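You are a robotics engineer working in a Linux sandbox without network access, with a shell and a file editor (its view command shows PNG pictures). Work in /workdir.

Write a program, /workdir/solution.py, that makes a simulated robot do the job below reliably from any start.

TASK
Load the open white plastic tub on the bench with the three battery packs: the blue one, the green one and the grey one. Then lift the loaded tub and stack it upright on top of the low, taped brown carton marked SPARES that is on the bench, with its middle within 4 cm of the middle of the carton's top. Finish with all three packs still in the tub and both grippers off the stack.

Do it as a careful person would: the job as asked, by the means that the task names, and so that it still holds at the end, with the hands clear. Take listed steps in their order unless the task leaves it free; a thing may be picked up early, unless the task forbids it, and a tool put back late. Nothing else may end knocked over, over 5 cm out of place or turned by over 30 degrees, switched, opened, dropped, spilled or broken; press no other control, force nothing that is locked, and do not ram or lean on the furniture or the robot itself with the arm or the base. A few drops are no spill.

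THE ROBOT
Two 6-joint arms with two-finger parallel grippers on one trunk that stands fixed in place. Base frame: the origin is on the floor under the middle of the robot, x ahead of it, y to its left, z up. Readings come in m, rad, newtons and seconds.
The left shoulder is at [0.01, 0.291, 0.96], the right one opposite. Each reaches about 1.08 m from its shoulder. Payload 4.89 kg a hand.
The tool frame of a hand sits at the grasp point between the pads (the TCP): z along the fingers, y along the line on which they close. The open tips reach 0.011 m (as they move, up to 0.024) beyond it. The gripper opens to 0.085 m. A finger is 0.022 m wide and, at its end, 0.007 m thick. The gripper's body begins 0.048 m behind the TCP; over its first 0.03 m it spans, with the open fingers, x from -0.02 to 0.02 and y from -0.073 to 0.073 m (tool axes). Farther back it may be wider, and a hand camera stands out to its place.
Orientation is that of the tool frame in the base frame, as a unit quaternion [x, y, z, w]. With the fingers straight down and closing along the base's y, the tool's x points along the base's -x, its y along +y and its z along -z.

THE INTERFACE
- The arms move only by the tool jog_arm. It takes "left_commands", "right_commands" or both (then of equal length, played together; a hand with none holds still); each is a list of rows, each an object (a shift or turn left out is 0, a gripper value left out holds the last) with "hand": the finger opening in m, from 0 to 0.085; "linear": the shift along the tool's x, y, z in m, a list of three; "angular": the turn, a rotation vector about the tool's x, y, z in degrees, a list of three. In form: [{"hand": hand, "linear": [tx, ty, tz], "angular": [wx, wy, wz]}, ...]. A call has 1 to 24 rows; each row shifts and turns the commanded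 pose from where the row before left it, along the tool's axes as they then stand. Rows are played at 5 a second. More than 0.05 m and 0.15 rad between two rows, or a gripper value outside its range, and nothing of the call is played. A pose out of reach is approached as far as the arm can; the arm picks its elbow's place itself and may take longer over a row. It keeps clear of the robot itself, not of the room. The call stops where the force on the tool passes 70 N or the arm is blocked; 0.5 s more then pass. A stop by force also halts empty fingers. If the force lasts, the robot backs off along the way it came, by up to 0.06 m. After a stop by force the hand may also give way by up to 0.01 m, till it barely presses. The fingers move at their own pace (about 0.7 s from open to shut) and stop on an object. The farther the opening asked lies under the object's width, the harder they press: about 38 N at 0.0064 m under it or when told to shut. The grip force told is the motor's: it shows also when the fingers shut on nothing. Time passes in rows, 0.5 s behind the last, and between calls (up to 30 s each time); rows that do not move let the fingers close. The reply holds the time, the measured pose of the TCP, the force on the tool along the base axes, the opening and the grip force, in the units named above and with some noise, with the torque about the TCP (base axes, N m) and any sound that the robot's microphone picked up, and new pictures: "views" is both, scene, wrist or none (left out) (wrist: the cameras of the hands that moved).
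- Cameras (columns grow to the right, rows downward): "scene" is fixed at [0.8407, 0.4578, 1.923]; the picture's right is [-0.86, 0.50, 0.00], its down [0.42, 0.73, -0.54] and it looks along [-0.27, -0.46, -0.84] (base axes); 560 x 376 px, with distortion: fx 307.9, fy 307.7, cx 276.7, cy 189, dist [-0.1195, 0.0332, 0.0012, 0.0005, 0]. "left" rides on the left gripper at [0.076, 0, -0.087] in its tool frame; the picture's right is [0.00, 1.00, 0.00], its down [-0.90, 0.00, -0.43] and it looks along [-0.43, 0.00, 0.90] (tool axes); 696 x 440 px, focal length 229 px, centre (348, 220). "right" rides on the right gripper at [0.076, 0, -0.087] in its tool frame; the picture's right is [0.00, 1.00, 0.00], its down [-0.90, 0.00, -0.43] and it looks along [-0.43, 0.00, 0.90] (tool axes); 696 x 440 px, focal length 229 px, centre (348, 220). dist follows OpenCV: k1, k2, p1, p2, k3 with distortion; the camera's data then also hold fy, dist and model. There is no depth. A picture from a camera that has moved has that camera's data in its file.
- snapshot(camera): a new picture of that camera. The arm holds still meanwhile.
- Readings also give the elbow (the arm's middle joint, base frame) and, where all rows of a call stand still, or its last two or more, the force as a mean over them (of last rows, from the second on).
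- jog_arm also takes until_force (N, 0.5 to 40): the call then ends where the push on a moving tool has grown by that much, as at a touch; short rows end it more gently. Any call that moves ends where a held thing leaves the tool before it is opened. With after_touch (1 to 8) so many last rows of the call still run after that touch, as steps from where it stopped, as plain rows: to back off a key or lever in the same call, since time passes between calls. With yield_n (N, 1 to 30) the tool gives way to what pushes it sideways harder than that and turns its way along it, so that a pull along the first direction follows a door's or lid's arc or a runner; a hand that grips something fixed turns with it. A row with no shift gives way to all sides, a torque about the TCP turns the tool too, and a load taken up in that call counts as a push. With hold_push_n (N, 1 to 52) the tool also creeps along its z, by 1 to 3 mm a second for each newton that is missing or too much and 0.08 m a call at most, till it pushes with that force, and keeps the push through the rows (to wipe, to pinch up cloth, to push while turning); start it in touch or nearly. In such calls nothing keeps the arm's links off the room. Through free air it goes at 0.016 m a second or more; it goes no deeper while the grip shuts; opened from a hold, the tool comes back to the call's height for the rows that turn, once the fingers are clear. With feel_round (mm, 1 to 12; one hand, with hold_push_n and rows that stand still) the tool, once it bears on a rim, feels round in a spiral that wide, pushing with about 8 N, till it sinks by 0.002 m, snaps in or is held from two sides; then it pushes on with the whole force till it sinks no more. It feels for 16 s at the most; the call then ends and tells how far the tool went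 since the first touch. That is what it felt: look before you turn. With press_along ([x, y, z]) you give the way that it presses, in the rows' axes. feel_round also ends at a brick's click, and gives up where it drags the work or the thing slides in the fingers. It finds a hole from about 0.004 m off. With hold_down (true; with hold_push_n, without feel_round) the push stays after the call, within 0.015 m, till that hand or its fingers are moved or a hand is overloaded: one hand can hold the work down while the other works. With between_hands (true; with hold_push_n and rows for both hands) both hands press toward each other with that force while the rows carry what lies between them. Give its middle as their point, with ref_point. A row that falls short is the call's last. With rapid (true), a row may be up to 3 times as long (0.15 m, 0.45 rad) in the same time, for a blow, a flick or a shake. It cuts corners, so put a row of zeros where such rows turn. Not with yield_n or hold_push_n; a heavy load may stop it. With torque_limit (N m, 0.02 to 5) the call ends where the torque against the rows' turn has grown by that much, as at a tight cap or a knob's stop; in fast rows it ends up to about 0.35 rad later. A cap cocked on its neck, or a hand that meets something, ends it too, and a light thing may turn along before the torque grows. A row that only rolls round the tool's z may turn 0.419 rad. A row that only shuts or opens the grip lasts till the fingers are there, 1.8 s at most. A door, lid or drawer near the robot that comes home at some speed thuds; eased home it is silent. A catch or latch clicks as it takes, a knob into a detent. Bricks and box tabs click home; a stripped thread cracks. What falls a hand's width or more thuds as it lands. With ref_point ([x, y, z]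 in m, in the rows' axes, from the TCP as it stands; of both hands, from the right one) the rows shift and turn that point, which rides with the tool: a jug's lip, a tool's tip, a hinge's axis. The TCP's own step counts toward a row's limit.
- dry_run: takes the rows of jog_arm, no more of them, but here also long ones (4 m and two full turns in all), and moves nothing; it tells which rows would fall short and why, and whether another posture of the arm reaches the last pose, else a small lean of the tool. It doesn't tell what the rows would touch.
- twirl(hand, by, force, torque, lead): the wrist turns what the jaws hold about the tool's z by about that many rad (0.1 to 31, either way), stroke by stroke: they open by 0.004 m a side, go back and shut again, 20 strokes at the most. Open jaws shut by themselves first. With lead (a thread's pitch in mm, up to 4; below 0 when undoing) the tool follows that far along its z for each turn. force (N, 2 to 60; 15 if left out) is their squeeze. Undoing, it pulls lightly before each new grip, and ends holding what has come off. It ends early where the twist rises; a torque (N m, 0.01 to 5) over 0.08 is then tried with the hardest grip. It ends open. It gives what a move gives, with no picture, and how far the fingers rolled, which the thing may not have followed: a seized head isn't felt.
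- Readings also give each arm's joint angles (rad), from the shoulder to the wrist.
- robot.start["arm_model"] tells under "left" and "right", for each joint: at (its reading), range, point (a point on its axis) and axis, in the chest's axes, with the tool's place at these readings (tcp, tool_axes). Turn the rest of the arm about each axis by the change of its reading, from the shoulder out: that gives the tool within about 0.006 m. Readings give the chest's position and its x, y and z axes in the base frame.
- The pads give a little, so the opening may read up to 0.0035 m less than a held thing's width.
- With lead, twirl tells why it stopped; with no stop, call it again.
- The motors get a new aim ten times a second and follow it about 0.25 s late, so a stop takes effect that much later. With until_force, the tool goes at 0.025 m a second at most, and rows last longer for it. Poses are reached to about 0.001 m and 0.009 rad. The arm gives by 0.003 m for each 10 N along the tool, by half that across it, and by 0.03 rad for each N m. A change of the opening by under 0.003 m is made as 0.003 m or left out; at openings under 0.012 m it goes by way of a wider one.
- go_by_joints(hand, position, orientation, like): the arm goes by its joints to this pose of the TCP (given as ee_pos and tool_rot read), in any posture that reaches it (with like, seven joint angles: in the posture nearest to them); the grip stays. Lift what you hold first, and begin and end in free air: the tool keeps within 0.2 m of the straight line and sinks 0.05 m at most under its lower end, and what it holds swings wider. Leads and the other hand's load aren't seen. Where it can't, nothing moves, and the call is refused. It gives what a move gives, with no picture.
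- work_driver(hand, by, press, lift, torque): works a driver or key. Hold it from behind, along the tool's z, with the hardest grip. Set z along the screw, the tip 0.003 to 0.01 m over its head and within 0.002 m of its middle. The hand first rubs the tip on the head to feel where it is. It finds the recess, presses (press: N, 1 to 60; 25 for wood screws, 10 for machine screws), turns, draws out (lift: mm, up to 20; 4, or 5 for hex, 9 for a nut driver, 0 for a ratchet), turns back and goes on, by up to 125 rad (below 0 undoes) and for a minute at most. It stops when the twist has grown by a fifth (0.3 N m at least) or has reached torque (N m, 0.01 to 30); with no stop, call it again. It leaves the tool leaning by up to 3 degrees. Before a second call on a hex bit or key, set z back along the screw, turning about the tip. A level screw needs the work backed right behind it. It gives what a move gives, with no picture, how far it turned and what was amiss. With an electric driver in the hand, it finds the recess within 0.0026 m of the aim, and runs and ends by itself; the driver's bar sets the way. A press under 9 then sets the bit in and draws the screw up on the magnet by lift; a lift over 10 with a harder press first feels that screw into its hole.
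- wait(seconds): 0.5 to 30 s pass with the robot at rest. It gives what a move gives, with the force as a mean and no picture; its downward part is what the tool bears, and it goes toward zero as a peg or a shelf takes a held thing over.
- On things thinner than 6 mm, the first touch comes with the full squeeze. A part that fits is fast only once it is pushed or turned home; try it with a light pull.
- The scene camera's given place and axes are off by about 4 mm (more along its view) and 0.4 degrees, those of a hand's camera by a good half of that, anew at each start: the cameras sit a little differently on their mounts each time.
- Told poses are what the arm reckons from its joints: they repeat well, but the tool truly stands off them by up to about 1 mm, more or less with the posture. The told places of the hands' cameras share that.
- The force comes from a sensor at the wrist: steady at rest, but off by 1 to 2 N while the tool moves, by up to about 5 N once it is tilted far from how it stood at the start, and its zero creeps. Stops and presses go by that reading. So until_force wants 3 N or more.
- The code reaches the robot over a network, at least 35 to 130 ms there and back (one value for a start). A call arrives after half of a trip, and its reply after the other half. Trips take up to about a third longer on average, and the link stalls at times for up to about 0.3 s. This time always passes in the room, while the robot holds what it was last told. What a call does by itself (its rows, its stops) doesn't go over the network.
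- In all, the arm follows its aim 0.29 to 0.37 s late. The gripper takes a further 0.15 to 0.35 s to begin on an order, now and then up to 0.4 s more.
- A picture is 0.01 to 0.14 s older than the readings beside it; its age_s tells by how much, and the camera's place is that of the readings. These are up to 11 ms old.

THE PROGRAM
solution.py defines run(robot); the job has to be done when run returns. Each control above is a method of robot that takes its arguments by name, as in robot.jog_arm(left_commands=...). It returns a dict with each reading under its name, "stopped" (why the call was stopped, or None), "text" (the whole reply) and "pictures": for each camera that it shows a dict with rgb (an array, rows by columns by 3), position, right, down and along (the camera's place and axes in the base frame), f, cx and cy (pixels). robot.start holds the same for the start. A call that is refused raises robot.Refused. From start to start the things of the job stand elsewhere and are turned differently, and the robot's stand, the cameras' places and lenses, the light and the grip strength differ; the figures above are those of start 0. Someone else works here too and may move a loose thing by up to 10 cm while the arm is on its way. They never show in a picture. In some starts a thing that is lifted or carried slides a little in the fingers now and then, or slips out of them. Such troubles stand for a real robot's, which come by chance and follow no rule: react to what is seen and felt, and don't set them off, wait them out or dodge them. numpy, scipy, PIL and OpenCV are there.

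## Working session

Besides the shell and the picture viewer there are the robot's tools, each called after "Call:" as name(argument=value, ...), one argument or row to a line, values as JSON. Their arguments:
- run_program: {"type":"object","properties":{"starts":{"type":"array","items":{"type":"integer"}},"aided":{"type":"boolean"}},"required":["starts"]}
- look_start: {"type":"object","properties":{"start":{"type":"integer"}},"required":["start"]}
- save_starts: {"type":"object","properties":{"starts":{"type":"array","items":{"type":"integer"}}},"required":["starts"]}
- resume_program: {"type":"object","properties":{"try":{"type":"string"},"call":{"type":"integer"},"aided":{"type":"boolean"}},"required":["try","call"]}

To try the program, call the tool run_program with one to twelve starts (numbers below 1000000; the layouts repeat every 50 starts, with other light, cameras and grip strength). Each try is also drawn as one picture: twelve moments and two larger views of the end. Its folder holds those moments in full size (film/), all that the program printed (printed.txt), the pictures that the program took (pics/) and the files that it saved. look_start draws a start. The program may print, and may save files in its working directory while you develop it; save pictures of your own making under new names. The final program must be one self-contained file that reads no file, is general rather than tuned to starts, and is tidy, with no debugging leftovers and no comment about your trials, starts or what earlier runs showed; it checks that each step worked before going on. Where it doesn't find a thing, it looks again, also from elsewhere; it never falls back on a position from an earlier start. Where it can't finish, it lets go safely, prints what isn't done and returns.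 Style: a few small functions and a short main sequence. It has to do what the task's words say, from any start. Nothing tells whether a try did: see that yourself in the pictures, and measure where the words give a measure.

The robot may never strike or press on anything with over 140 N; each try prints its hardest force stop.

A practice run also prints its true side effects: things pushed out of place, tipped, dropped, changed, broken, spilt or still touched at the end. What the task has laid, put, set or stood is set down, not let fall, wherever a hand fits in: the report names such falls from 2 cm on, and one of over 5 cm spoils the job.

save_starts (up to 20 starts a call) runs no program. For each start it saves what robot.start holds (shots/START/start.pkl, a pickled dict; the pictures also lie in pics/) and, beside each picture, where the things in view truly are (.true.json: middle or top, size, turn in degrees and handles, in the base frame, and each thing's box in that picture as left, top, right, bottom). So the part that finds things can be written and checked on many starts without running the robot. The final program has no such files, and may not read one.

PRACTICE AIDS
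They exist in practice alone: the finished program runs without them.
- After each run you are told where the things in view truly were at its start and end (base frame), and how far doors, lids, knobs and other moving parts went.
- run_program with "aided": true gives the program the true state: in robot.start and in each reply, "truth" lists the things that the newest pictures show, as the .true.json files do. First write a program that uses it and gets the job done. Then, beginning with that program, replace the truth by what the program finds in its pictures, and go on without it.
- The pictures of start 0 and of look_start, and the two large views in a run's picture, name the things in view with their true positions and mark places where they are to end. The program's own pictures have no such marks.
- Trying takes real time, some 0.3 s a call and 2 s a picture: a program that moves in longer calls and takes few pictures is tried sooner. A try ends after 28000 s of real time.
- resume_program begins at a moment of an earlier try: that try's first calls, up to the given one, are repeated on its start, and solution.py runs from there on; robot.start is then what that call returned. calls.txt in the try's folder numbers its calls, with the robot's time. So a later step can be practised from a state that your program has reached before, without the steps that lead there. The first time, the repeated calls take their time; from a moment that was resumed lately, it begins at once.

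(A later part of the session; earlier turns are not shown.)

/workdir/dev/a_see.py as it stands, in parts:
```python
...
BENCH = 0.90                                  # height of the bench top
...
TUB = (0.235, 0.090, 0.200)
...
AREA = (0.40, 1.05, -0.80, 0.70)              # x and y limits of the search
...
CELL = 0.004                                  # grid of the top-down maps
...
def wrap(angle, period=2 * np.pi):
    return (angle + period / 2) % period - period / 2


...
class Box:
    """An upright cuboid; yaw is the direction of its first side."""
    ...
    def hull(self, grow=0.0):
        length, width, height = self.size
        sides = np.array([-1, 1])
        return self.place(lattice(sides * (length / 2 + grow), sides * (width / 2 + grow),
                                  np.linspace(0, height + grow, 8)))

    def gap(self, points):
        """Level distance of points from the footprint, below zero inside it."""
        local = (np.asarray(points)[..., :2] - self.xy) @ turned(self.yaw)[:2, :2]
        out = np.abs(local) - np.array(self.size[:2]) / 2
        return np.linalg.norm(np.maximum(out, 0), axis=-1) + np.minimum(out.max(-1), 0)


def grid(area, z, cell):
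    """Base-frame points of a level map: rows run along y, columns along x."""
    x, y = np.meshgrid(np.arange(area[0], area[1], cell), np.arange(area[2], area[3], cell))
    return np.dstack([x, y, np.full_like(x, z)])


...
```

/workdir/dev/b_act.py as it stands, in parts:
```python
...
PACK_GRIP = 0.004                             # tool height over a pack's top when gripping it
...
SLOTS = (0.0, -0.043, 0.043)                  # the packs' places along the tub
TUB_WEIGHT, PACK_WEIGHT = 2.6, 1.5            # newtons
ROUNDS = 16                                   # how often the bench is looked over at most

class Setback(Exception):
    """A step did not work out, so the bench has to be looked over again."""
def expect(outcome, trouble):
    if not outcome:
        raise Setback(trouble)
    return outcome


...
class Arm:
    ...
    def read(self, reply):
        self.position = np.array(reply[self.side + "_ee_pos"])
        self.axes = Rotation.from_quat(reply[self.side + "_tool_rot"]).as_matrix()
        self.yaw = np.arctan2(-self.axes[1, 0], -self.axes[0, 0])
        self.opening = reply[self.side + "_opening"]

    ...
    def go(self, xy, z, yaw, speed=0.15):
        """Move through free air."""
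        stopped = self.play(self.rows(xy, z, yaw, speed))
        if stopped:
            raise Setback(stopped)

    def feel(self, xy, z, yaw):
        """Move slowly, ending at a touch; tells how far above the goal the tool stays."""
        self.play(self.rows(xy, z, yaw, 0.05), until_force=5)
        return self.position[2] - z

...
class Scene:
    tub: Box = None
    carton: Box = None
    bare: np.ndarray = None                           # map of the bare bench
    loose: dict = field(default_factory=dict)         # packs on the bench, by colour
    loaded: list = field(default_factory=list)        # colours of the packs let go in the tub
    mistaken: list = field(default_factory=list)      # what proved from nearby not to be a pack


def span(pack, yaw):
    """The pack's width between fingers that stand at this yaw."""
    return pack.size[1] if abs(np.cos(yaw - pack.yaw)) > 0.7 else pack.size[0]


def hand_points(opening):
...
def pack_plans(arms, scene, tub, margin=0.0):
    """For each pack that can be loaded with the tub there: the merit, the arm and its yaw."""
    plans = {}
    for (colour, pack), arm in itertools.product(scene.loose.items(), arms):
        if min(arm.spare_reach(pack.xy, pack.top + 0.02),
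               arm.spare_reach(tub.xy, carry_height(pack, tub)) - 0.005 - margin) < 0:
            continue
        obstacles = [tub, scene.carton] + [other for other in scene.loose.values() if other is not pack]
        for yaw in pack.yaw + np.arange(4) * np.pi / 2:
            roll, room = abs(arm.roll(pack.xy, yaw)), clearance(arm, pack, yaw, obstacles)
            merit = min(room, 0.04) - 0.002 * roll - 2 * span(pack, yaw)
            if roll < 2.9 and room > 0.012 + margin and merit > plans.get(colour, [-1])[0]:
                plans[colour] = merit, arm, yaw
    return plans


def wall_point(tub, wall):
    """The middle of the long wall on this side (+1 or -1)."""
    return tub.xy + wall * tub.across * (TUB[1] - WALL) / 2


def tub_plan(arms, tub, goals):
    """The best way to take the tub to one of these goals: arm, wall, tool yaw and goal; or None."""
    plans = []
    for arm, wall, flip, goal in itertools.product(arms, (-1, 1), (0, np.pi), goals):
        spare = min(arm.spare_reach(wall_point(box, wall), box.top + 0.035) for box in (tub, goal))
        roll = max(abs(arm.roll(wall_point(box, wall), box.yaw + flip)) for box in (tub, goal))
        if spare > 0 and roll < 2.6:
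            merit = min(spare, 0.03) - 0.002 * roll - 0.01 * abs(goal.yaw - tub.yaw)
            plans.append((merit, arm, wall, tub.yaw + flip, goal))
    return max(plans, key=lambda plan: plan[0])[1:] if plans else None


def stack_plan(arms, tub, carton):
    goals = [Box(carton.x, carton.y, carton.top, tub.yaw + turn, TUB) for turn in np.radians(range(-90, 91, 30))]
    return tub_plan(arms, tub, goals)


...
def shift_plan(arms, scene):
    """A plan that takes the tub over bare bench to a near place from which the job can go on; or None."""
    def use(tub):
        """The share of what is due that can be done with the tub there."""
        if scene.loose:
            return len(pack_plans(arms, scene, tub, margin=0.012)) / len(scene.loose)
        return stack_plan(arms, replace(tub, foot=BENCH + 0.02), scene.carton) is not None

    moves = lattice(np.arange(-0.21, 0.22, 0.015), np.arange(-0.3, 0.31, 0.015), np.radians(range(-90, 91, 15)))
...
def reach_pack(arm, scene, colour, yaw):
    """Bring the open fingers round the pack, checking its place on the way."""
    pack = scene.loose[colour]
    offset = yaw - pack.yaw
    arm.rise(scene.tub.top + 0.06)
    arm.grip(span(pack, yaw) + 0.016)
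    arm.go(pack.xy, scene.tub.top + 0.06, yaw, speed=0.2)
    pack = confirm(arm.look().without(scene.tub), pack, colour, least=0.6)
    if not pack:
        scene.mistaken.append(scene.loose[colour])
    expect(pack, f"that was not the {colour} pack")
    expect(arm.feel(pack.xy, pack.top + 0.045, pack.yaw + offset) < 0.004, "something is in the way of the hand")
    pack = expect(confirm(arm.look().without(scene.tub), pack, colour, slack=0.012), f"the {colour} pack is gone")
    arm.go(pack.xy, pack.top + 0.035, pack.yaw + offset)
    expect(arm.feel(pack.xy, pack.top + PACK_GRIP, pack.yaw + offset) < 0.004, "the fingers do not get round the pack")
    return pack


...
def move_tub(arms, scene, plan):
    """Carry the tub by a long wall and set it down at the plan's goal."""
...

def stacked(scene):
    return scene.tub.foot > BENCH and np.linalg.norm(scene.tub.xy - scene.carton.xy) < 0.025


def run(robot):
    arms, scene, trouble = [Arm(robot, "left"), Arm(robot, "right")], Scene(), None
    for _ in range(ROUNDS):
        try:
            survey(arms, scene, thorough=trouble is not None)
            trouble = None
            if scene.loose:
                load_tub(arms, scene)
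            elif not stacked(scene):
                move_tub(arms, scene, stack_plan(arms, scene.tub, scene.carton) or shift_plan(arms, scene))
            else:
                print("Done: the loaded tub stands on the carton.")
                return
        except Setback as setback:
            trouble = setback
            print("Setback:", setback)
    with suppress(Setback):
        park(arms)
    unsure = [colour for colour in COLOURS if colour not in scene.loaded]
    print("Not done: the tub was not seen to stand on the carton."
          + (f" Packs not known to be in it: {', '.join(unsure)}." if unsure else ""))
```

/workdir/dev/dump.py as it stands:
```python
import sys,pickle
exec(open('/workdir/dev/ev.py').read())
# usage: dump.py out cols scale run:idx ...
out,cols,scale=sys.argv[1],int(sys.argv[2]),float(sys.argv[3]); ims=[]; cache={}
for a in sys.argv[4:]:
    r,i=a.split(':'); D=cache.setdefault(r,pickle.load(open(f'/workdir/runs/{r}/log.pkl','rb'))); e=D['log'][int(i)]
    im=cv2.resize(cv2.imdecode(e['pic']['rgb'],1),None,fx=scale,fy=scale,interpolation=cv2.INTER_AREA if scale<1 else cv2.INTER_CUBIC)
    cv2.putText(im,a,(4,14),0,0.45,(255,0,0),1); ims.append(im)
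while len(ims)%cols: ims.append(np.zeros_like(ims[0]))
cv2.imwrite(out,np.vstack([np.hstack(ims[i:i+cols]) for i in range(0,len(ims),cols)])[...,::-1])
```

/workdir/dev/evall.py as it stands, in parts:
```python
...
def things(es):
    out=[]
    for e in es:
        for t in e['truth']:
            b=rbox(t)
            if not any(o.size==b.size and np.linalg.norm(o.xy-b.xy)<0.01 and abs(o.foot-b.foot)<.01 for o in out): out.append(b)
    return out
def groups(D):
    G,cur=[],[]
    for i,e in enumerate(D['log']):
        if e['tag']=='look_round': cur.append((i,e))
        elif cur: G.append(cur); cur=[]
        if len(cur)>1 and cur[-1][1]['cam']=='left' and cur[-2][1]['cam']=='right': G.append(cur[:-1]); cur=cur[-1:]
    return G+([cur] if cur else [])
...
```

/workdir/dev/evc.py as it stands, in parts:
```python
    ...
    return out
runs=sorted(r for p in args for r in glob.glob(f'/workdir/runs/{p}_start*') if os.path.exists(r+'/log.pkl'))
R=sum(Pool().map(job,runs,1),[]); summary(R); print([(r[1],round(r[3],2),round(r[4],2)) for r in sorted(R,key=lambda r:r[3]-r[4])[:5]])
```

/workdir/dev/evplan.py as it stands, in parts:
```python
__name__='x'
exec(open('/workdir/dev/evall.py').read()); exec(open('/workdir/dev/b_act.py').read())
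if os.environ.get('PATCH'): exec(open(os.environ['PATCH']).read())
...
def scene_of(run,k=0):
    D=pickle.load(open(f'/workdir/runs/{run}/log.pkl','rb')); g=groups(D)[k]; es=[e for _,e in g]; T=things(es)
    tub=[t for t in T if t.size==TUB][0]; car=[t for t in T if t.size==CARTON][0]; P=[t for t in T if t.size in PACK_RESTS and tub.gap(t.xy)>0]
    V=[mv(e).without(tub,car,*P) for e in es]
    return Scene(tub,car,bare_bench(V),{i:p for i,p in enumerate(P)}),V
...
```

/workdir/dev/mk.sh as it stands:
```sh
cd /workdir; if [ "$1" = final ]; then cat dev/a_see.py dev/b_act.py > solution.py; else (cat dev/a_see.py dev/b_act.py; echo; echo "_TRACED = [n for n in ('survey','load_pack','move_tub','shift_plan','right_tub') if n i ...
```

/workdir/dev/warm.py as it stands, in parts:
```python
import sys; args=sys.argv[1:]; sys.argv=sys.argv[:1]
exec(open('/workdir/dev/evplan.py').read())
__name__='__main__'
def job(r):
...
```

```bash
cd /workdir; python3 - <<'E'
def rep(a,b):
    global s
    assert s.count(a)==1,(s.count(a),a); s=s.replace(a,b)
p='/workdir/dev/b_act.py'; s=open(p).read()
rep("TUB_WEIGHT, PACK_WEIGHT = 2.6, 1.5            # newtons","TUB_WEIGHT, PACK_WEIGHT = 2.75, 1.36          # newtons\nEDGE_ROOM = 0.05                              # least way from the bench's edge to a wall that is lifted high")
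rep("ROUNDS = 16 ","ROUNDS = 20 ")
rep('''    mistaken: list = field(default_factory=list)      # what proved from nearby not to be a pack
''','''    mistaken: list = field(default_factory=list)      # what proved from nearby not to be a pack
    hindered: list = field(default_factory=list)      # colour and span of grips that met something

    @property
    def edge(self):
        """The x of the bench's front edge."""
        return AREA[0] + CELL * np.argmax(self.bare.sum(0) > 25)
''')
rep('''            merit = min(room, 0.04) - 0.002 * roll - 2 * span(pack, yaw)
            if roll < 2.9 and room > 0.012 + margin and merit > plans.get(colour, [-1])[0]:
''','''            width = span(pack, yaw)
            merit = min(room, 0.04) - 0.002 * roll - 2 * width - 0.1 * scene.hindered.count((colour, width))
            if roll < 2.9 and room > 0.012 + margin and merit > plans.get(colour, [-np.inf])[0]:
''')
rep('''def tub_plan(arms, tub, goals):
''','''def tub_plan(arms, tub, goals, least_x=0.0):
''')
rep("if spare > 0 and roll < 2.6:","if spare > 0 and roll < 2.6 and wall_point(tub, wall)[0] > least_x:")
rep('''def stack_plan(arms, tub, carton):
    goals = [Box(carton.x, carton.y, carton.top, tub.yaw + turn, TUB) for turn in np.radians(range(-90, 91, 30))]
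    return tub_plan(arms, tub, goals)
''','''def stack_plan(arms, scene, tub, edge_room):
    """A plan that takes the tub onto the carton. A tub that slips swings toward the gripped wall,
    so that wall has to stand well inside the bench's edge."""
    goals = [replace(scene.carton, foot=scene.carton.top, yaw=tub.yaw + turn, size=TUB)
             for turn in np.radians(range(-90, 91, 30))]
    return tub_plan(arms, tub, goals, least_x=scene.edge + edge_room)
''')
rep("return stack_plan(arms, replace(tub, foot=BENCH + 0.02), scene.carton) is not None\n","return stack_plan(arms, scene, replace(tub, foot=BENCH + 0.02), EDGE_ROOM + 0.012) is not None\n")
rep('''    arm.go(pack.xy, pack.top + 0.035, pack.yaw + offset)
    expect(arm.feel(pack.xy, pack.top + PACK_GRIP, pack.yaw + offset) < 0.004, "the fingers do not get round the pack")
''','''    if arm.feel(pack.xy, pack.top + PACK_GRIP, pack.yaw + offset) > 0.004:
        scene.hindered.append((colour, span(pack, pack.yaw + offset)))
        raise Setback(f"the fingers do not get round the {colour} pack")
''') if 0 else None
rep('''    expect(arm.feel(pack.xy, pack.top + PACK_GRIP, pack.yaw + offset) < 0.004, "the fingers do not get round the pack")
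''','''    if arm.feel(pack.xy, pack.top + PACK_GRIP, pack.yaw + offset) > 0.004:
        scene.hindered.append((colour, span(pack, yaw)))
        raise Setback(f"the fingers do not get round the {colour} pack")
''')
rep('''def stacked(scene):
''','''def stack_tub(arms, scene):
    """Stack the tub, or first move it to a better place for that if it needs one and there is one."""
    plan = stack_plan(arms, scene, scene.tub, EDGE_ROOM)
    if not plan and scene.tub.foot == BENCH:
        plan = shift_plan(arms, scene)
    move_tub(arms, scene, plan or stack_plan(arms, scene, scene.tub, -np.inf))


def stacked(scene):
''')
rep("move_tub(arms, scene, stack_plan(arms, scene.tub, scene.carton) or shift_plan(arms, scene))","stack_tub(arms, scene)")
open(p,'w').write(s)
E
cat > dev/evstack.py <<'E'
import sys; args=sys.argv[1:]; sys.argv=sys.argv[:1]
exec(open('/workdir/dev/evplan.py').read())
__name__='__main__'
def job(r):
    D=pickle.load(open(r+'/log.pkl','rb')); G=groups(D)
    for k,g in enumerate(G):
        sc,V=scene_of(os.path.basename(r),k) if k>=len(G)-2 else (None,None)
        if sc and sc.tub.foot<1 and not sc.loose:
            sc.tub=replace(sc.tub,foot=BENCH); p=stack_plan(arms,sc,sc.tub,EDGE_ROOM); t0=time.time(); q=None if p else shift_plan(arms,sc)
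            return '%s edge %.3f tub %.3f '%(r[-11:],sc.edge,sc.tub.x)+('direct %.3f turn %d'%(wall_point(sc.tub,p[1])[0]-sc.edge,np.degrees(p[3].yaw-sc.tub.yaw)) if p else 'shift %s %d %.1fs'%((q[3].xy-sc.tub.xy).round(3),np.degrees(q[3].yaw-sc.tub.yaw),time.time()-t0) if q else 'NONE')
runs=sorted(r for p in args for r in glob.glob(f'/workdir/runs/{p}_start*') if os.path.exists(r+'/log.pkl'))
R=[r for r in Pool().map(job,runs,1) if r]; print(len(R),sorted({r.split()[2] for r in R})); print('\n'.join(r for r in R if 'direct' not in r))
E
python3 dev/evstack.py 008 009 010 013
```

```text
40 ['0.492', '0.496', '0.500', '0.532', '0.544', '0.548', '0.592', '0.596', '0.600']
```

```bash
cd /workdir; cat > dev/evstack2.py <<'E'
import sys; args=sys.argv[1:]; sys.argv=sys.argv[:1]
exec(open('/workdir/dev/evplan.py').read())
__name__='__main__'
def job(r):
    D=pickle.load(open(r+'/log.pkl','rb')); G=groups(D); out=[]; rng=np.random.default_rng(len(G))
    for k in range(len(G)-1,-1,-1):
        T=things([e for _,e in G[k]]); tub=[t for t in T if t.size==TUB]
        if tub and abs(tub[0].foot-BENCH)<.01: break
    sc,V=scene_of(os.path.basename(r),k); sc.loose={}; t0=replace(sc.tub,foot=BENCH); sc.bare=sc.bare|(t0.gap(grid(AREA,BENCH,CELL))<.012)&(grid(AREA,BENCH,CELL)[...,0]>sc.edge)
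    for n in range(4):
        sc.tub=replace(t0,x=sc.edge+rng.uniform(.02,.08),yaw=t0.yaw+rng.uniform(-.3,.3))
        if sc.carton.gap(sc.tub.hull()).min()<.003: continue
        p=stack_plan(arms,sc,sc.tub,EDGE_ROOM); q=None if p else shift_plan(arms,sc)
        out.append('%s edge %.3f tub %.3f yaw %d '%(r[-11:],sc.edge,sc.tub.x-sc.edge,np.degrees(wrap(sc.tub.yaw,np.pi)))+('direct' if p else 'shift %s %d'%((q[3].xy-sc.tub.xy).round(3),np.degrees(q[3].yaw-sc.tub.yaw)) if q else 'NONE %s'%bool(stack_plan(arms,sc,sc.tub,-9))))
    return out
runs=sorted(r for p in args for r in glob.glob(f'/workdir/runs/{p}_start*') if os.path.exists(r+'/log.pkl'))
R=sum(Pool().map(job,runs,1),[]); print(len(R),{k:sum(k in r for r in R) for k in('direct','shift','NONE')}); print('\n'.join([r for r in R if 'NONE' in r][:10]+[r for r in R if 'shift' in r][::6]))
E
time python3 dev/evstack2.py 009 010 013; sh dev/mk.sh
```

```text
144 {'direct': 136, 'shift': 8, 'NONE': 0}
009_start22 edge 0.544 tub 0.020 yaw 17 shift [0.03 0.  ] 0
010_start33 edge 0.548 tub 0.025 yaw -25 shift [ 0.03  -0.015] 0
real	0m4.939s
user	0m8.406s
sys	0m1.036s
```

Call:
run_program(
  starts=[32,55,56,57,58,59,60,61,62,63,64,65],
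  aided=true,
)

```text
start 32: the program ran to its end; ended at 483 s after 230 calls; force stops 0; side effects: none; picture: runs/014_start32/film.png
truly, at the start (base frame, m): battery pack middle [0.581, 0.003, 0.927], turned -175.0 degrees; storage tub middle [0.675, -0.138, 1.0], turned -143.0 degrees; battery pack middle [0.728, 0.203, 0.927], turned -69.0 degrees; battery pack middle [0.643, 0.154, 0.927], turned -29.0 degrees; cardboard box middle [0.67, -0.37, 0.955], turned -90.0 degrees
truly, at the end (base frame, m): storage tub middle [0.671, -0.37, 1.11], turned -97.0 degrees; battery pack middle [0.658, -0.433, 1.041], turned 172.0 degrees; cardboard box middle [0.67, -0.37, 0.955], turned -90.0 degrees; vice jaw middle [0.561, 0.67, 0.97], slid to 0.0 (shut 0.0, open 0.08); vice screw bar middle [0.486, 0.67, 0.946], turned to 0.0 degrees (shut 0.0, open 200.0); sanding block middle [0.64, 0.46, 0.915], turned -85.0 degrees; hand brush middle [0.828, -0.24, 0.939], turned -90.0 degrees
truly, parts that move: servo tester switch slides from 0 (shut) to 10 (open) mm: 0 at the start, 0 to 0 on the way, 0 at the end; servo dial turns from 0 (shut) to 120 (open) degrees: 0 at the start, 0 to 0 on the way, 0 at the end; sweep key slides from 0 (shut) to 2 (open) mm: -0 at the start, -0 to -0 on the way, -0 at the end; servo horn turns from -70 (shut) to 70 (open) degrees: 22 at the start, 22 to 22 on the way, 22 at the end; vice jaw slides from 0 (shut) to 80 (open) mm: 0 at the start, 0 to 0 on the way, 0 at the end; voltage dial turns from 0 (shut) to 120 (open) degrees: 0 at the start, 0 to 0 on the way, 0 at the end; vice screw bar turns from 0 (shut) to 200 (open) degrees: 0 at the start, 0 to 0 on the way, 0 at the end; test key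 slides from 0 (shut) to 2 (open) mm: -0 at the start, -0 to -0 on the way, -0 at the end
Setback: the grey thing has moved
Setback: stopped in row 8 (right hand): the held thing left the tool; the commanded pose is now the measured one
Setback: stopped in row 6 (right hand): the held thing left the tool; the commanded pose is now the measured one
Done: the loaded tub stands on the carton.

start 55: the program ran to its end; ended at 316 s after 150 calls; force stops 0; side effects: none; picture: runs/014_start55/film.png
truly, at the start (base frame, m): battery pack middle [0.652, 0.246, 0.927], turned -8.0 degrees; storage tub middle [0.722, -0.135, 1.0], turned 172.0 degrees; battery pack middle [0.768, 0.192, 0.927], turned -152.0 degrees; battery pack middle [0.727, 0.324, 0.927], turned -153.0 degrees; cardboard box middle [0.709, -0.348, 0.955], turned -104.0 degrees
truly, at the end (base frame, m): storage tub middle [0.707, -0.349, 1.11], turned 172.0 degrees; battery pack middle [0.661, -0.345, 1.041], turned 82.0 degrees; cardboard box middle [0.709, -0.348, 0.955], turned -104.0 degrees; vice screw bar middle [0.536, 0.67, 0.946], turned to 0.0 degrees (shut 0.0, open 200.0); vice jaw middle [0.611, 0.67, 0.97], slid to 0.0 (shut 0.0, open 0.08); sanding block middle [0.69, 0.46, 0.915], turned -85.0 degrees; hand brush middle [0.878, -0.241, 0.939], turned -90.0 degrees
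truly, parts that move: servo tester switch slides from 0 (shut) to 10 (open) mm: 0 at the start, 0 to 0 on the way, 0 at the end; sweep key slides from 0 (shut) to 2 (open) mm: -0 at the start, -0 to -0 on the way, -0 at the end; vice jaw slides from 0 (shut) to 80 (open) mm: 0 at the start, 0 to 0 on the way, 0 at the end; servo dial turns from 0 (shut) to 120 (open) degrees: 0 at the start, 0 to 0 on the way, 0 at the end; servo horn turns from -70 (shut) to 70 (open) degrees: 22 at the start, 22 to 22 on the way, 22 at the end; vice screw bar turns from 0 (shut) to 200 (open) degrees: 0 at the start, 0 to 0 on the way, 0 at the end; test key slides from 0 (shut) to 2 (open) mm: -0 at the start, -0 to -0 on the way, -0 at the end; output key slides from 0 (shut) to 2 (open) mm: -0 at the start, -0 to -0 on the way, -0 at the end
Setback: stopped in row 9 (left hand): the held thing left the tool; the commanded pose is now the measured one
Done: the loaded tub stands on the carton.

start 56: the program ran to its end; ended at 273 s after 130 calls; force stops 0; side effects: none; picture: runs/014_start56/film.png
truly, at the start (base frame, m): battery pack middle [0.543, 0.058, 0.927], turned -81.0 degrees; storage tub middle [0.603, -0.244, 1.0], turned 175.0 degrees; battery pack middle [0.662, 0.135, 0.927], turned 59.0 degrees; battery pack middle [0.579, 0.299, 0.927], turned -63.0 degrees; cardboard box middle [0.614, -0.453, 0.955], turned 86.0 degrees
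truly, at the end (base frame, m): battery pack middle [0.619, -0.412, 1.041], turned -3.0 degrees; storage tub middle [0.616, -0.456, 1.11], turned -95.0 degrees; battery pack middle [0.616, -0.454, 1.041], turned 175.0 degrees; battery pack middle [0.618, -0.496, 1.041], turned -4.0 degrees; cardboard box middle [0.614, -0.453, 0.955], turned 86.0 degrees; vice jaw middle [0.511, 0.62, 0.97], slid to 0.0 (shut 0.0, open 0.08); vice screw bar middle [0.436, 0.62, 0.946], turned to 0.0 degrees (shut 0.0, open 200.0); sanding block middle [0.59, 0.41, 0.915], turned -85.0 degrees; hand brush middle [0.778, -0.29, 0.939], turned -90.0 degrees; drive gear middle [0.805, 0.05, 0.907], turned -90.0 degrees
truly, parts that move: servo tester switch slides from 0 (shut) to 10 (open) mm: 0 at the start, 0 to 0 on the way, 0 at the end; servo dial turns from 0 (shut) to 120 (open) degrees: 0 at the start, 0 to 0 on the way, 0 at the end; sweep key slides from 0 (shut) to 2 (open) mm: -0 at the start, -0 to -0 on the way, -0 at the end; servo horn turns from -70 (shut) to 70 (open) degrees: 22 at the start, 22 to 22 on the way, 22 at the end; vice jaw slides from 0 (shut) to 80 (open) mm: 0 at the start, 0 to 0 on the way, 0 at the end; voltage dial turns from 0 (shut) to 120 (open) degrees: 0 at the start, 0 to 0 on the way, 0 at the end; vice screw bar turns from 0 (shut) to 200 (open) degrees: 0 at the start, 0 to 0 on the way, 0 at the end; test key slides from 0 (shut) to 2 (open) mm: -0 at the start, -0 to -0 on the way, -0 at the end
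Done: the loaded tub stands on the carton.

start 57: the program ran to its end; ended at 1548 s after 714 calls; force stops 0; side effects: none; picture: runs/014_start57/film.png
truly, at the start (base frame, m): battery pack middle [0.579, 0.214, 0.927], turned 85.0 degrees; storage tub middle [0.62, -0.07, 1.0], turned -93.0 degrees; battery pack middle [0.75, 0.272, 0.927], turned 172.0 degrees; battery pack middle [0.668, 0.209, 0.927], turned 5.0 degrees; cardboard box middle [0.646, -0.396, 0.955], turned -85.0 degrees
truly, at the end (base frame, m): battery pack middle [0.627, -0.108, 0.931], turned 2.0 degrees; storage tub middle [0.626, -0.065, 1.0], turned -91.0 degrees; battery pack middle [0.668, 0.209, 0.927], turned 5.0 degrees; cardboard box middle [0.646, -0.396, 0.955], turned -85.0 degrees; vice jaw middle [0.561, 0.62, 0.97], slid to 0.0 (shut 0.0, open 0.08); vice screw bar middle [0.486, 0.62, 0.946], turned to 0.0 degrees (shut 0.0, open 200.0); sanding block middle [0.64, 0.41, 0.915], turned -85.0 degrees
truly, parts that move: servo tester switch slides from 0 (shut) to 10 (open) mm: 0 at the start, 0 to 0 on the way, 0 at the end; vice jaw slides from 0 (shut) to 80 (open) mm: 0 at the start, 0 to 0 on the way, 0 at the end; servo dial turns from 0 (shut) to 120 (open) degrees: 0 at the start, 0 to 0 on the way, 0 at the end; sweep key slides from 0 (shut) to 2 (open) mm: -0 at the start, -0 to -0 on the way, -0 at the end; servo horn turns from -70 (shut) to 70 (open) degrees: 22 at the start, 22 to 22 on the way, 22 at the end; vice screw bar turns from 0 (shut) to 200 (open) degrees: 0 at the start, 0 to 0 on the way, 0 at the end; test key slides from 0 (shut) to 2 (open) mm: -0 at the start, -0 to -0 on the way, -0 at the end;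 flux remover bottle trigger turns from 0 (shut) to 20 (open) degrees: -0 at the start, -0 to -0 on the way, -0 at the end
Setback: the tub holds only 1 packs
Setback: the tub did not come up
Setback: the tub holds only 2 packs
Setback: the tub did not come up
Setback: that was not the grey pack
Setback: the tub did not come up
Setback: the tub holds only 2 packs
Setback: the tub holds only 2 packs
Setback: the tub did not come up
Setback: the tub holds only 2 packs
Setback: the tub holds only 2 packs
Setback: the tub holds only 2 packs
Setback: the tub holds only 2 packs
Setback: the tub did not come up
Setback: the tub holds only 2 packs
Setback: the tub holds only 2 packs
Setback: the tub did not come up
Setback: the tub holds only 2 packs
Setback: the tub holds only 2 packs
Not done: the tub was not seen to stand on the carton. Packs not known to be in it: blue, green, grey.

start 58: the program ran to its end; ended at 309 s after 144 calls; force stops 0; side effects: none; picture: runs/014_start58/film.png
truly, at the start (base frame, m): battery pack middle [0.812, 0.288, 0.927], turned 59.0 degrees; storage tub middle [0.715, -0.085, 1.0], turned 10.0 degrees; battery pack middle [0.818, 0.374, 0.927], turned 27.0 degrees; battery pack middle [0.635, 0.386, 0.927], turned -78.0 degrees; cardboard box middle [0.673, -0.406, 0.955], turned 179.0 degrees
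truly, at the end (base frame, m): storage tub middle [0.668, -0.408, 1.109], turned 69.0 degrees; battery pack middle [0.65, -0.451, 1.041], turned -20.0 degrees; battery pack middle [0.667, -0.411, 1.041], turned -21.0 degrees; cardboard box middle [0.673, -0.406, 0.955], turned 179.0 degrees; vice screw bar middle [0.536, 0.72, 0.946], turned to 0.0 degrees (shut 0.0, open 200.0); vice jaw middle [0.611, 0.72, 0.97], slid to 0.0 (shut 0.0, open 0.08); hand brush middle [0.878, -0.191, 0.939], turned -90.0 degrees; sanding block middle [0.69, 0.51, 0.915], turned -85.0 degrees
truly, parts that move: servo tester switch slides from 0 (shut) to 10 (open) mm: 0 at the start, 0 to 0 on the way, 0 at the end; sweep key slides from 0 (shut) to 2 (open) mm: -0 at the start, -0 to -0 on the way, -0 at the end; servo dial turns from 0 (shut) to 120 (open) degrees: 0 at the start, 0 to 0 on the way, 0 at the end; servo horn turns from -70 (shut) to 70 (open) degrees: 22 at the start, 22 to 22 on the way, 22 at the end; vice screw bar turns from 0 (shut) to 200 (open) degrees: 0 at the start, 0 to 0 on the way, 0 at the end; vice jaw slides from 0 (shut) to 80 (open) mm: 0 at the start, 0 to 0 on the way, 0 at the end; test key slides from 0 (shut) to 2 (open) mm: -0 at the start, -0 to -0 on the way, -0 at the end; flux remover bottle trigger turns from 0 (shut) to 20 (open) degrees: -0 at the start, -0 to -0 on the way, -0 at the end
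Setback: the blue thing has moved
Done: the loaded tub stands on the carton.

start 59: the program ran to its end; ended at 204 s after 101 calls; force stops 0; side effects: none; picture: runs/014_start59/film.png
truly, at the start (base frame, m): battery pack middle [0.784, 0.302, 0.927], turned 169.0 degrees; storage tub middle [0.639, -0.029, 1.0], turned -49.0 degrees; battery pack middle [0.622, 0.225, 0.927], turned -29.0 degrees; battery pack middle [0.642, 0.33, 0.927], turned -144.0 degrees; cardboard box middle [0.644, -0.352, 0.955], turned 167.0 degrees
truly, at the end (base frame, m): battery pack middle [0.647, -0.35, 1.041], turned -140.0 degrees; storage tub middle [0.643, -0.351, 1.11], turned -50.0 degrees; battery pack middle [0.674, -0.386, 1.041], turned 39.0 degrees; battery pack middle [0.622, -0.319, 1.041], turned -140.0 degrees; cardboard box middle [0.644, -0.352, 0.955], turned 167.0 degrees; vice jaw middle [0.561, 0.67, 0.97], slid to 0.0 (shut 0.0, open 0.08); vice screw bar middle [0.486, 0.67, 0.946], turned to 0.0 degrees (shut 0.0, open 200.0); sanding block middle [0.64, 0.46, 0.915], turned -85.0 degrees; hand brush middle [0.828, -0.24, 0.939], turned -90.0 degrees
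truly, parts that move: servo dial turns from 0 (shut) to 120 (open) degrees: 0 at the start, 0 to 0 on the way, 0 at the end; servo horn turns from -70 (shut) to 70 (open) degrees: 22 at the start, 22 to 22 on the way, 22 at the end; vice jaw slides from 0 (shut) to 80 (open) mm: 0 at the start, 0 to 0 on the way, 0 at the end; voltage dial turns from 0 (shut) to 120 (open) degrees: 0 at the start, 0 to 0 on the way, 0 at the end; servo tester switch slides from 0 (shut) to 10 (open) mm: 0 at the start, 0 to 0 on the way, 0 at the end; sweep key slides from 0 (shut) to 2 (open) mm: -0 at the start, -0 to -0 on the way, -0 at the end; vice screw bar turns from 0 (shut) to 200 (open) degrees: 0 at the start, 0 to 0 on the way, 0 at the end; test key slides from 0 (shut) to 2 (open) mm: -0 at the start, -0 to -0 on the way, -0 at the end
Done: the loaded tub stands on the carton.

start 60: the program ran to its end; ended at 444 s after 200 calls; force stops 0; side effects: none; picture: runs/014_start60/film.png
truly, at the start (base frame, m): battery pack middle [0.614, 0.158, 0.927], turned -138.0 degrees; storage tub middle [0.656, -0.045, 1.0], turned -98.0 degrees; battery pack middle [0.714, 0.165, 0.927], turned 9.0 degrees; battery pack middle [0.609, 0.314, 0.927], turned 152.0 degrees; cardboard box middle [0.646, -0.311, 0.955], turned 97.0 degrees
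truly, at the end (base frame, m): storage tub middle [0.642, -0.307, 1.109], turned -97.0 degrees; battery pack middle [0.638, -0.35, 1.041], turned -7.0 degrees; cardboard box middle [0.646, -0.311, 0.955], turned 97.0 degrees; vice jaw middle [0.561, 0.67, 0.97], slid to 0.0 (shut 0.0, open 0.08); vice screw bar middle [0.486, 0.67, 0.946], turned to 0.0 degrees (shut 0.0, open 200.0); sanding block middle [0.64, 0.46, 0.915], turned -85.0 degrees; hand brush middle [0.828, -0.24, 0.939], turned -90.0 degrees
truly, parts that move: servo tester switch slides from 0 (shut) to 10 (open) mm: 0 at the start, 0 to 0 on the way, 0 at the end; servo dial turns from 0 (shut) to 120 (open) degrees: 0 at the start, 0 to 0 on the way, 0 at the end; sweep key slides from 0 (shut) to 2 (open) mm: -0 at the start, -0 to -0 on the way, -0 at the end; servo horn turns from -70 (shut) to 70 (open) degrees: 22 at the start, 22 to 22 on the way, 22 at the end; vice jaw slides from 0 (shut) to 80 (open) mm: 0 at the start, 0 to 0 on the way, 0 at the end; voltage dial turns from 0 (shut) to 120 (open) degrees: 0 at the start, 0 to 0 on the way, 0 at the end; vice screw bar turns from 0 (shut) to 200 (open) degrees: 0 at the start, 0 to 0 on the way, 0 at the end; test key slides from 0 (shut) to 2 (open) mm: -0 at the start, -0 to -0 on the way, -0 at the end
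Setback: stopped in row 5 (left hand): the held thing left the tool; the commanded pose is now the measured one
Setback: stopped in row 9 (left hand): the held thing left the tool; the commanded pose is now the measured one
Setback: the green thing has moved
Done: the loaded tub stands on the carton.

start 61: the program ran to its end; ended at 321 s after 158 calls; force stops 0; side effects: none; picture: runs/014_start61/film.png
truly, at the start (base frame, m): battery pack middle [0.684, 0.081, 0.927], turned -44.0 degrees; storage tub middle [0.707, -0.091, 1.0], turned 180.0 degrees; battery pack middle [0.708, 0.279, 0.927], turned 88.0 degrees; battery pack middle [0.769, 0.121, 0.927], turned -95.0 degrees; cardboard box middle [0.684, -0.385, 0.955], turned -85.0 degrees
truly, at the end (base frame, m): storage tub middle [0.683, -0.386, 1.109], turned -91.0 degrees; cardboard box middle [0.684, -0.385, 0.955], turned -85.0 degrees; vice screw bar middle [0.536, 0.67, 0.946], turned to 0.0 degrees (shut 0.0, open 200.0); vice jaw middle [0.611, 0.67, 0.97], slid to 0.0 (shut 0.0, open 0.08); sanding block middle [0.69, 0.46, 0.915], turned -85.0 degrees; hand brush middle [0.878, -0.241, 0.939], turned -90.0 degrees
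truly, parts that move: servo tester switch slides from 0 (shut) to 10 (open) mm: 0 at the start, 0 to 0 on the way, 0 at the end; sweep key slides from 0 (shut) to 2 (open) mm: -0 at the start, -0 to -0 on the way, -0 at the end; vice jaw slides from 0 (shut) to 80 (open) mm: 0 at the start, 0 to 0 on the way, 0 at the end; servo dial turns from 0 (shut) to 120 (open) degrees: 0 at the start, 0 to 0 on the way, 0 at the end; servo horn turns from -70 (shut) to 70 (open) degrees: 22 at the start, 22 to 22 on the way, 22 at the end; vice screw bar turns from 0 (shut) to 200 (open) degrees: 0 at the start, 0 to 0 on the way, 0 at the end; test key slides from 0 (shut) to 2 (open) mm: -0 at the start, -0 to -0 on the way, -0 at the end; output key slides from 0 (shut) to 2 (open) mm: -0 at the start, -0 to -0 on the way, -0 at the end
Done: the loaded tub stands on the carton.

start 62: the program ran to its end; ended at 272 s after 130 calls; force stops 0; side effects: none; picture: runs/014_start62/film.png
truly, at the start (base frame, m): battery pack middle [0.833, 0.24, 0.927], turned 178.0 degrees; storage tub middle [0.683, -0.087, 1.0], turned -104.0 degrees; battery pack middle [0.737, 0.095, 0.927], turned 145.0 degrees; battery pack middle [0.678, 0.243, 0.927], turned 31.0 degrees; cardboard box middle [0.702, -0.441, 0.955], turned 17.0 degrees; vice screw bar middle [0.536, 0.62, 0.946], turned to 0.0 degrees (shut 0.0, open 200.0); vice jaw middle [0.611, 0.62, 0.97], slid to 0.0 (shut 0.0, open 0.08)
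truly, at the end (base frame, m): storage tub middle [0.702, -0.438, 1.11], turned -90.0 degrees; cardboard box middle [0.702, -0.441, 0.955], turned 17.0 degrees; vice screw bar middle [0.536, 0.62, 0.946], turned to 0.0 degrees (shut 0.0, open 200.0); vice jaw middle [0.611, 0.62, 0.97], slid to 0.0 (shut 0.0, open 0.08); sanding block middle [0.69, 0.41, 0.915], turned -85.0 degrees
truly, parts that move: vice screw bar turns from 0 (shut) to 200 (open) degrees: 0 at the start, 0 to 0 on the way, 0 at the end; vice jaw slides from 0 (shut) to 80 (open) mm: 0 at the start, 0 to 0 on the way, 0 at the end; servo dial turns from 0 (shut) to 120 (open) degrees: 0 at the start, 0 to 0 on the way, 0 at the end; servo tester switch slides from 0 (shut) to 10 (open) mm: 0 at the start, 0 to 0 on the way, 0 at the end; sweep key slides from 0 (shut) to 2 (open) mm: -0 at the start, -0 to -0 on the way, -0 at the end; servo horn turns from -70 (shut) to 70 (open) degrees: 22 at the start, 22 to 22 on the way, 22 at the end; test key slides from 0 (shut) to 2 (open) mm: -0 at the start, -0 to -0 on the way, -0 at the end; output key slides from 0 (shut) to 2 (open) mm: -0 at the start, -0 to -0 on the way, -0 at the end
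Done: the loaded tub stands on the carton.

start 63: the program ran to its end; ended at 542 s after 258 calls; force stops 0; side effects: none; picture: runs/014_start63/film.png
truly, at the start (base frame, m): battery pack middle [0.571, 0.058, 0.927], turned -79.0 degrees; storage tub middle [0.673, -0.051, 1.0], turned -5.0 degrees; battery pack middle [0.749, 0.347, 0.927], turned 153.0 degrees; battery pack middle [0.732, 0.22, 0.927], turned 169.0 degrees; cardboard box middle [0.643, -0.274, 0.955], turned -7.0 degrees
truly, at the end (base frame, m): storage tub middle [0.638, -0.273, 1.109], turned 41.0 degrees; cardboard box middle [0.643, -0.274, 0.955], turned -7.0 degrees; vice jaw middle [0.561, 0.72, 0.97], slid to 0.0 (shut 0.0, open 0.08); vice screw bar middle [0.486, 0.72, 0.946], turned to 0.0 degrees (shut 0.0, open 200.0); hand brush middle [0.828, -0.19, 0.939], turned -90.0 degrees; sanding block middle [0.64, 0.51, 0.915], turned -85.0 degrees
truly, parts that move: servo tester switch slides from 0 (shut) to 10 (open) mm: 0 at the start, 0 to 0 on the way, 0 at the end; sweep key slides from 0 (shut) to 2 (open) mm: -0 at the start, -0 to -0 on the way, -0 at the end; servo dial turns from 0 (shut) to 120 (open) degrees: 0 at the start, 0 to 0 on the way, 0 at the end; servo horn turns from -70 (shut) to 70 (open) degrees: 22 at the start, 22 to 22 on the way, 22 at the end; voltage dial turns from 0 (shut) to 120 (open) degrees: 0 at the start, 0 to 0 on the way, 0 at the end; output key slides from 0 (shut) to 2 (open) mm: -0 at the start, -0 to -0 on the way, -0 at the end; vice jaw slides from 0 (shut) to 80 (open) mm: 0 at the start, 0 to 0 on the way, 0 at the end; vice screw bar turns from 0 (shut) to 200 (open) degrees: 0 at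 the start, 0 to 0 on the way, 0 at the end
Setback: stopped in row 6 (left hand): the held thing left the tool; the commanded pose is now the measured one
Setback: the tub did not come up
Setback: the tub holds only 2 packs
Setback: the tub holds only 2 packs
Done: the loaded tub stands on the carton.

start 64: the program ran to its end; ended at 409 s after 200 calls; force stops 0; side effects: none; picture: runs/014_start64/film.png
truly, at the start (base frame, m): battery pack middle [0.653, 0.058, 0.927], turned 82.0 degrees; storage tub middle [0.667, -0.149, 1.0], turned 92.0 degrees; battery pack middle [0.701, 0.259, 0.927], turned -12.0 degrees; battery pack middle [0.599, 0.273, 0.927], turned 54.0 degrees; cardboard box middle [0.642, -0.418, 0.955], turned -95.0 degrees
truly, at the end (base frame, m): battery pack middle [0.641, -0.463, 1.041], turned -177.0 degrees; storage tub middle [0.641, -0.419, 1.11], turned 91.0 degrees; cardboard box middle [0.642, -0.418, 0.955], turned -95.0 degrees; vice jaw middle [0.561, 0.67, 0.97], slid to 0.0 (shut 0.0, open 0.08); vice screw bar middle [0.486, 0.67, 0.946], turned to 0.0 degrees (shut 0.0, open 200.0); sanding block middle [0.64, 0.46, 0.915], turned -85.0 degrees; hand brush middle [0.828, -0.24, 0.939], turned -90.0 degrees
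truly, parts that move: servo tester switch slides from 0 (shut) to 10 (open) mm: 0 at the start, 0 to 0 on the way, 0 at the end; servo dial turns from 0 (shut) to 120 (open) degrees: 0 at the start, 0 to 0 on the way, 0 at the end; sweep key slides from 0 (shut) to 2 (open) mm: -0 at the start, -0 to -0 on the way, -0 at the end; servo horn turns from -70 (shut) to 70 (open) degrees: 22 at the start, 22 to 22 on the way, 22 at the end; vice jaw slides from 0 (shut) to 80 (open) mm: 0 at the start, 0 to 0 on the way, 0 at the end; voltage dial turns from 0 (shut) to 120 (open) degrees: 0 at the start, 0 to 0 on the way, 0 at the end; vice screw bar turns from 0 (shut) to 200 (open) degrees: 0 at the start, 0 to 0 on the way, 0 at the end; flux remover bottle trigger turns from 0 (shut) to 20 (open) degrees: -0 at the start, -0 to -0 on the way, -0 at the end
Setback: stopped in row 5 (right hand): the held thing left the tool; the commanded pose is now the measured one
Setback: the tub did not come up
Done: the loaded tub stands on the carton.

start 65: the program ran to its end; ended at 271 s after 130 calls; force stops 0; side effects: none; picture: runs/014_start65/film.png
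truly, at the start (base frame, m): battery pack middle [0.649, 0.154, 0.927], turned -17.0 degrees; storage tub middle [0.582, -0.02, 1.0], turned -94.0 degrees; battery pack middle [0.533, 0.231, 0.927], turned -100.0 degrees; battery pack middle [0.599, 0.234, 0.927], turned -99.0 degrees; cardboard box middle [0.601, -0.513, 0.955], turned -161.0 degrees
truly, at the end (base frame, m): storage tub middle [0.603, -0.515, 1.11], turned -94.0 degrees; cardboard box middle [0.601, -0.513, 0.955], turned -161.0 degrees; vice jaw middle [0.511, 0.62, 0.97], slid to 0.0 (shut 0.0, open 0.08); vice screw bar middle [0.436, 0.62, 0.946], turned to 0.0 degrees (shut 0.0, open 200.0); sanding block middle [0.59, 0.41, 0.915], turned -85.0 degrees; hand brush middle [0.778, -0.29, 0.939], turned -90.0 degrees; drive gear middle [0.805, 0.05, 0.907], turned -90.0 degrees
truly, parts that move: servo tester switch slides from 0 (shut) to 10 (open) mm: 0 at the start, 0 to 0 on the way, 0 at the end; servo dial turns from 0 (shut) to 120 (open) degrees: 0 at the start, 0 to 0 on the way, 0 at the end; sweep key slides from 0 (shut) to 2 (open) mm: -0 at the start, -0 to -0 on the way, -0 at the end; servo horn turns from -70 (shut) to 70 (open) degrees: 22 at the start, 22 to 22 on the way, 22 at the end; vice jaw slides from 0 (shut) to 80 (open) mm: 0 at the start, 0 to 0 on the way, 0 at the end; voltage dial turns from 0 (shut) to 120 (open) degrees: 0 at the start, 0 to 0 on the way, 0 at the end; vice screw bar turns from 0 (shut) to 200 (open) degrees: 0 at the start, 0 to 0 on the way, 0 at the end; test key slides from 0 (shut) to 2 (open) mm: -0 at the start, -0 to -0 on the way, -0 at the end
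Done: the loaded tub stands on the carton.
```

```bash
cd /workdir; for d in runs/014_start*; do echo -n "${d#runs/014_start}: $(grep WEIGHT $d/dev.txt | awk '{printf "%s/%s ", $2,$4}') | "; done; echo; grep "find" runs/014_start57/dev.txt | grep "grey" | head -6 | cut -c7-100; python3 dev/dump.py /tmp/m.png 2 0.9 014_start57:0 014_start57:1 014_start57:2 014_start57:3; python3 - <<'E'
import pickle
D=pickle.load(open('/workdir/runs/014_start57/log.pkl','rb'))
print([(e['cam'][0],e['cast'].round(2).tolist()) for e in D['log'][:3:2]])
E
```

```text
32: 5.64/2 6.51/3 7.01/3  | 55: 2.81/0 6.59/3  | 56: 5.91/2 6.90/3  | 57: 4.45/2 -2.76/0 4.90/0 -1.70/0 -1.84/0 6.12/0 6.06/0 -1.72/0 5.44/0 4.88/0 5.90/0 5.63/0 -1.35/0 6.01/0 5.59/0 -3.34/0 5.60/0 5.38/0  | 58: 2.44/0 7.29/3  | 59: 7.53/3  | 60: 6.79/3  | 61: 4.23/1 5.72/2 6.89/3  | 62: 3.77/1 7.07/3  | 63: 2.77/0 -4.26/3 5.89/3 5.45/0 7.38/0  | 64: 6.26/2 -0.70/3 6.74/3  | 65: 6.29/2 6.76/3  | 
 find survey grey 0.21 other 0.08 (1.0150 -0.3748 f0.8981 y-9.5 h0.036)
 find survey grey 0.23 other 0.11 (1.0155 -0.3740 f0.8985 y-11.1 h0.036)
 find survey grey 0.05 other 0.04 (0.7443 0.3657 f0.8959 y-85.6 h0.036)
 find survey grey 0.06 other 0.05 (0.7535 0.3517 f0.8955 y3.3 h0.055)
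 find survey grey 0.06 other 0.06 (1.0138 -0.3655 f0.8925 y85.6 h0.036)
 find survey grey 0.75 other 0.07 (0.6683 0.2085 f0.8963 y5.4 h0.055)
[('l', [0.0, -0.05999999865889549, 0.0]), ('r', [0.0, -0.05999999865889549, 0.009999999776482582])]
```

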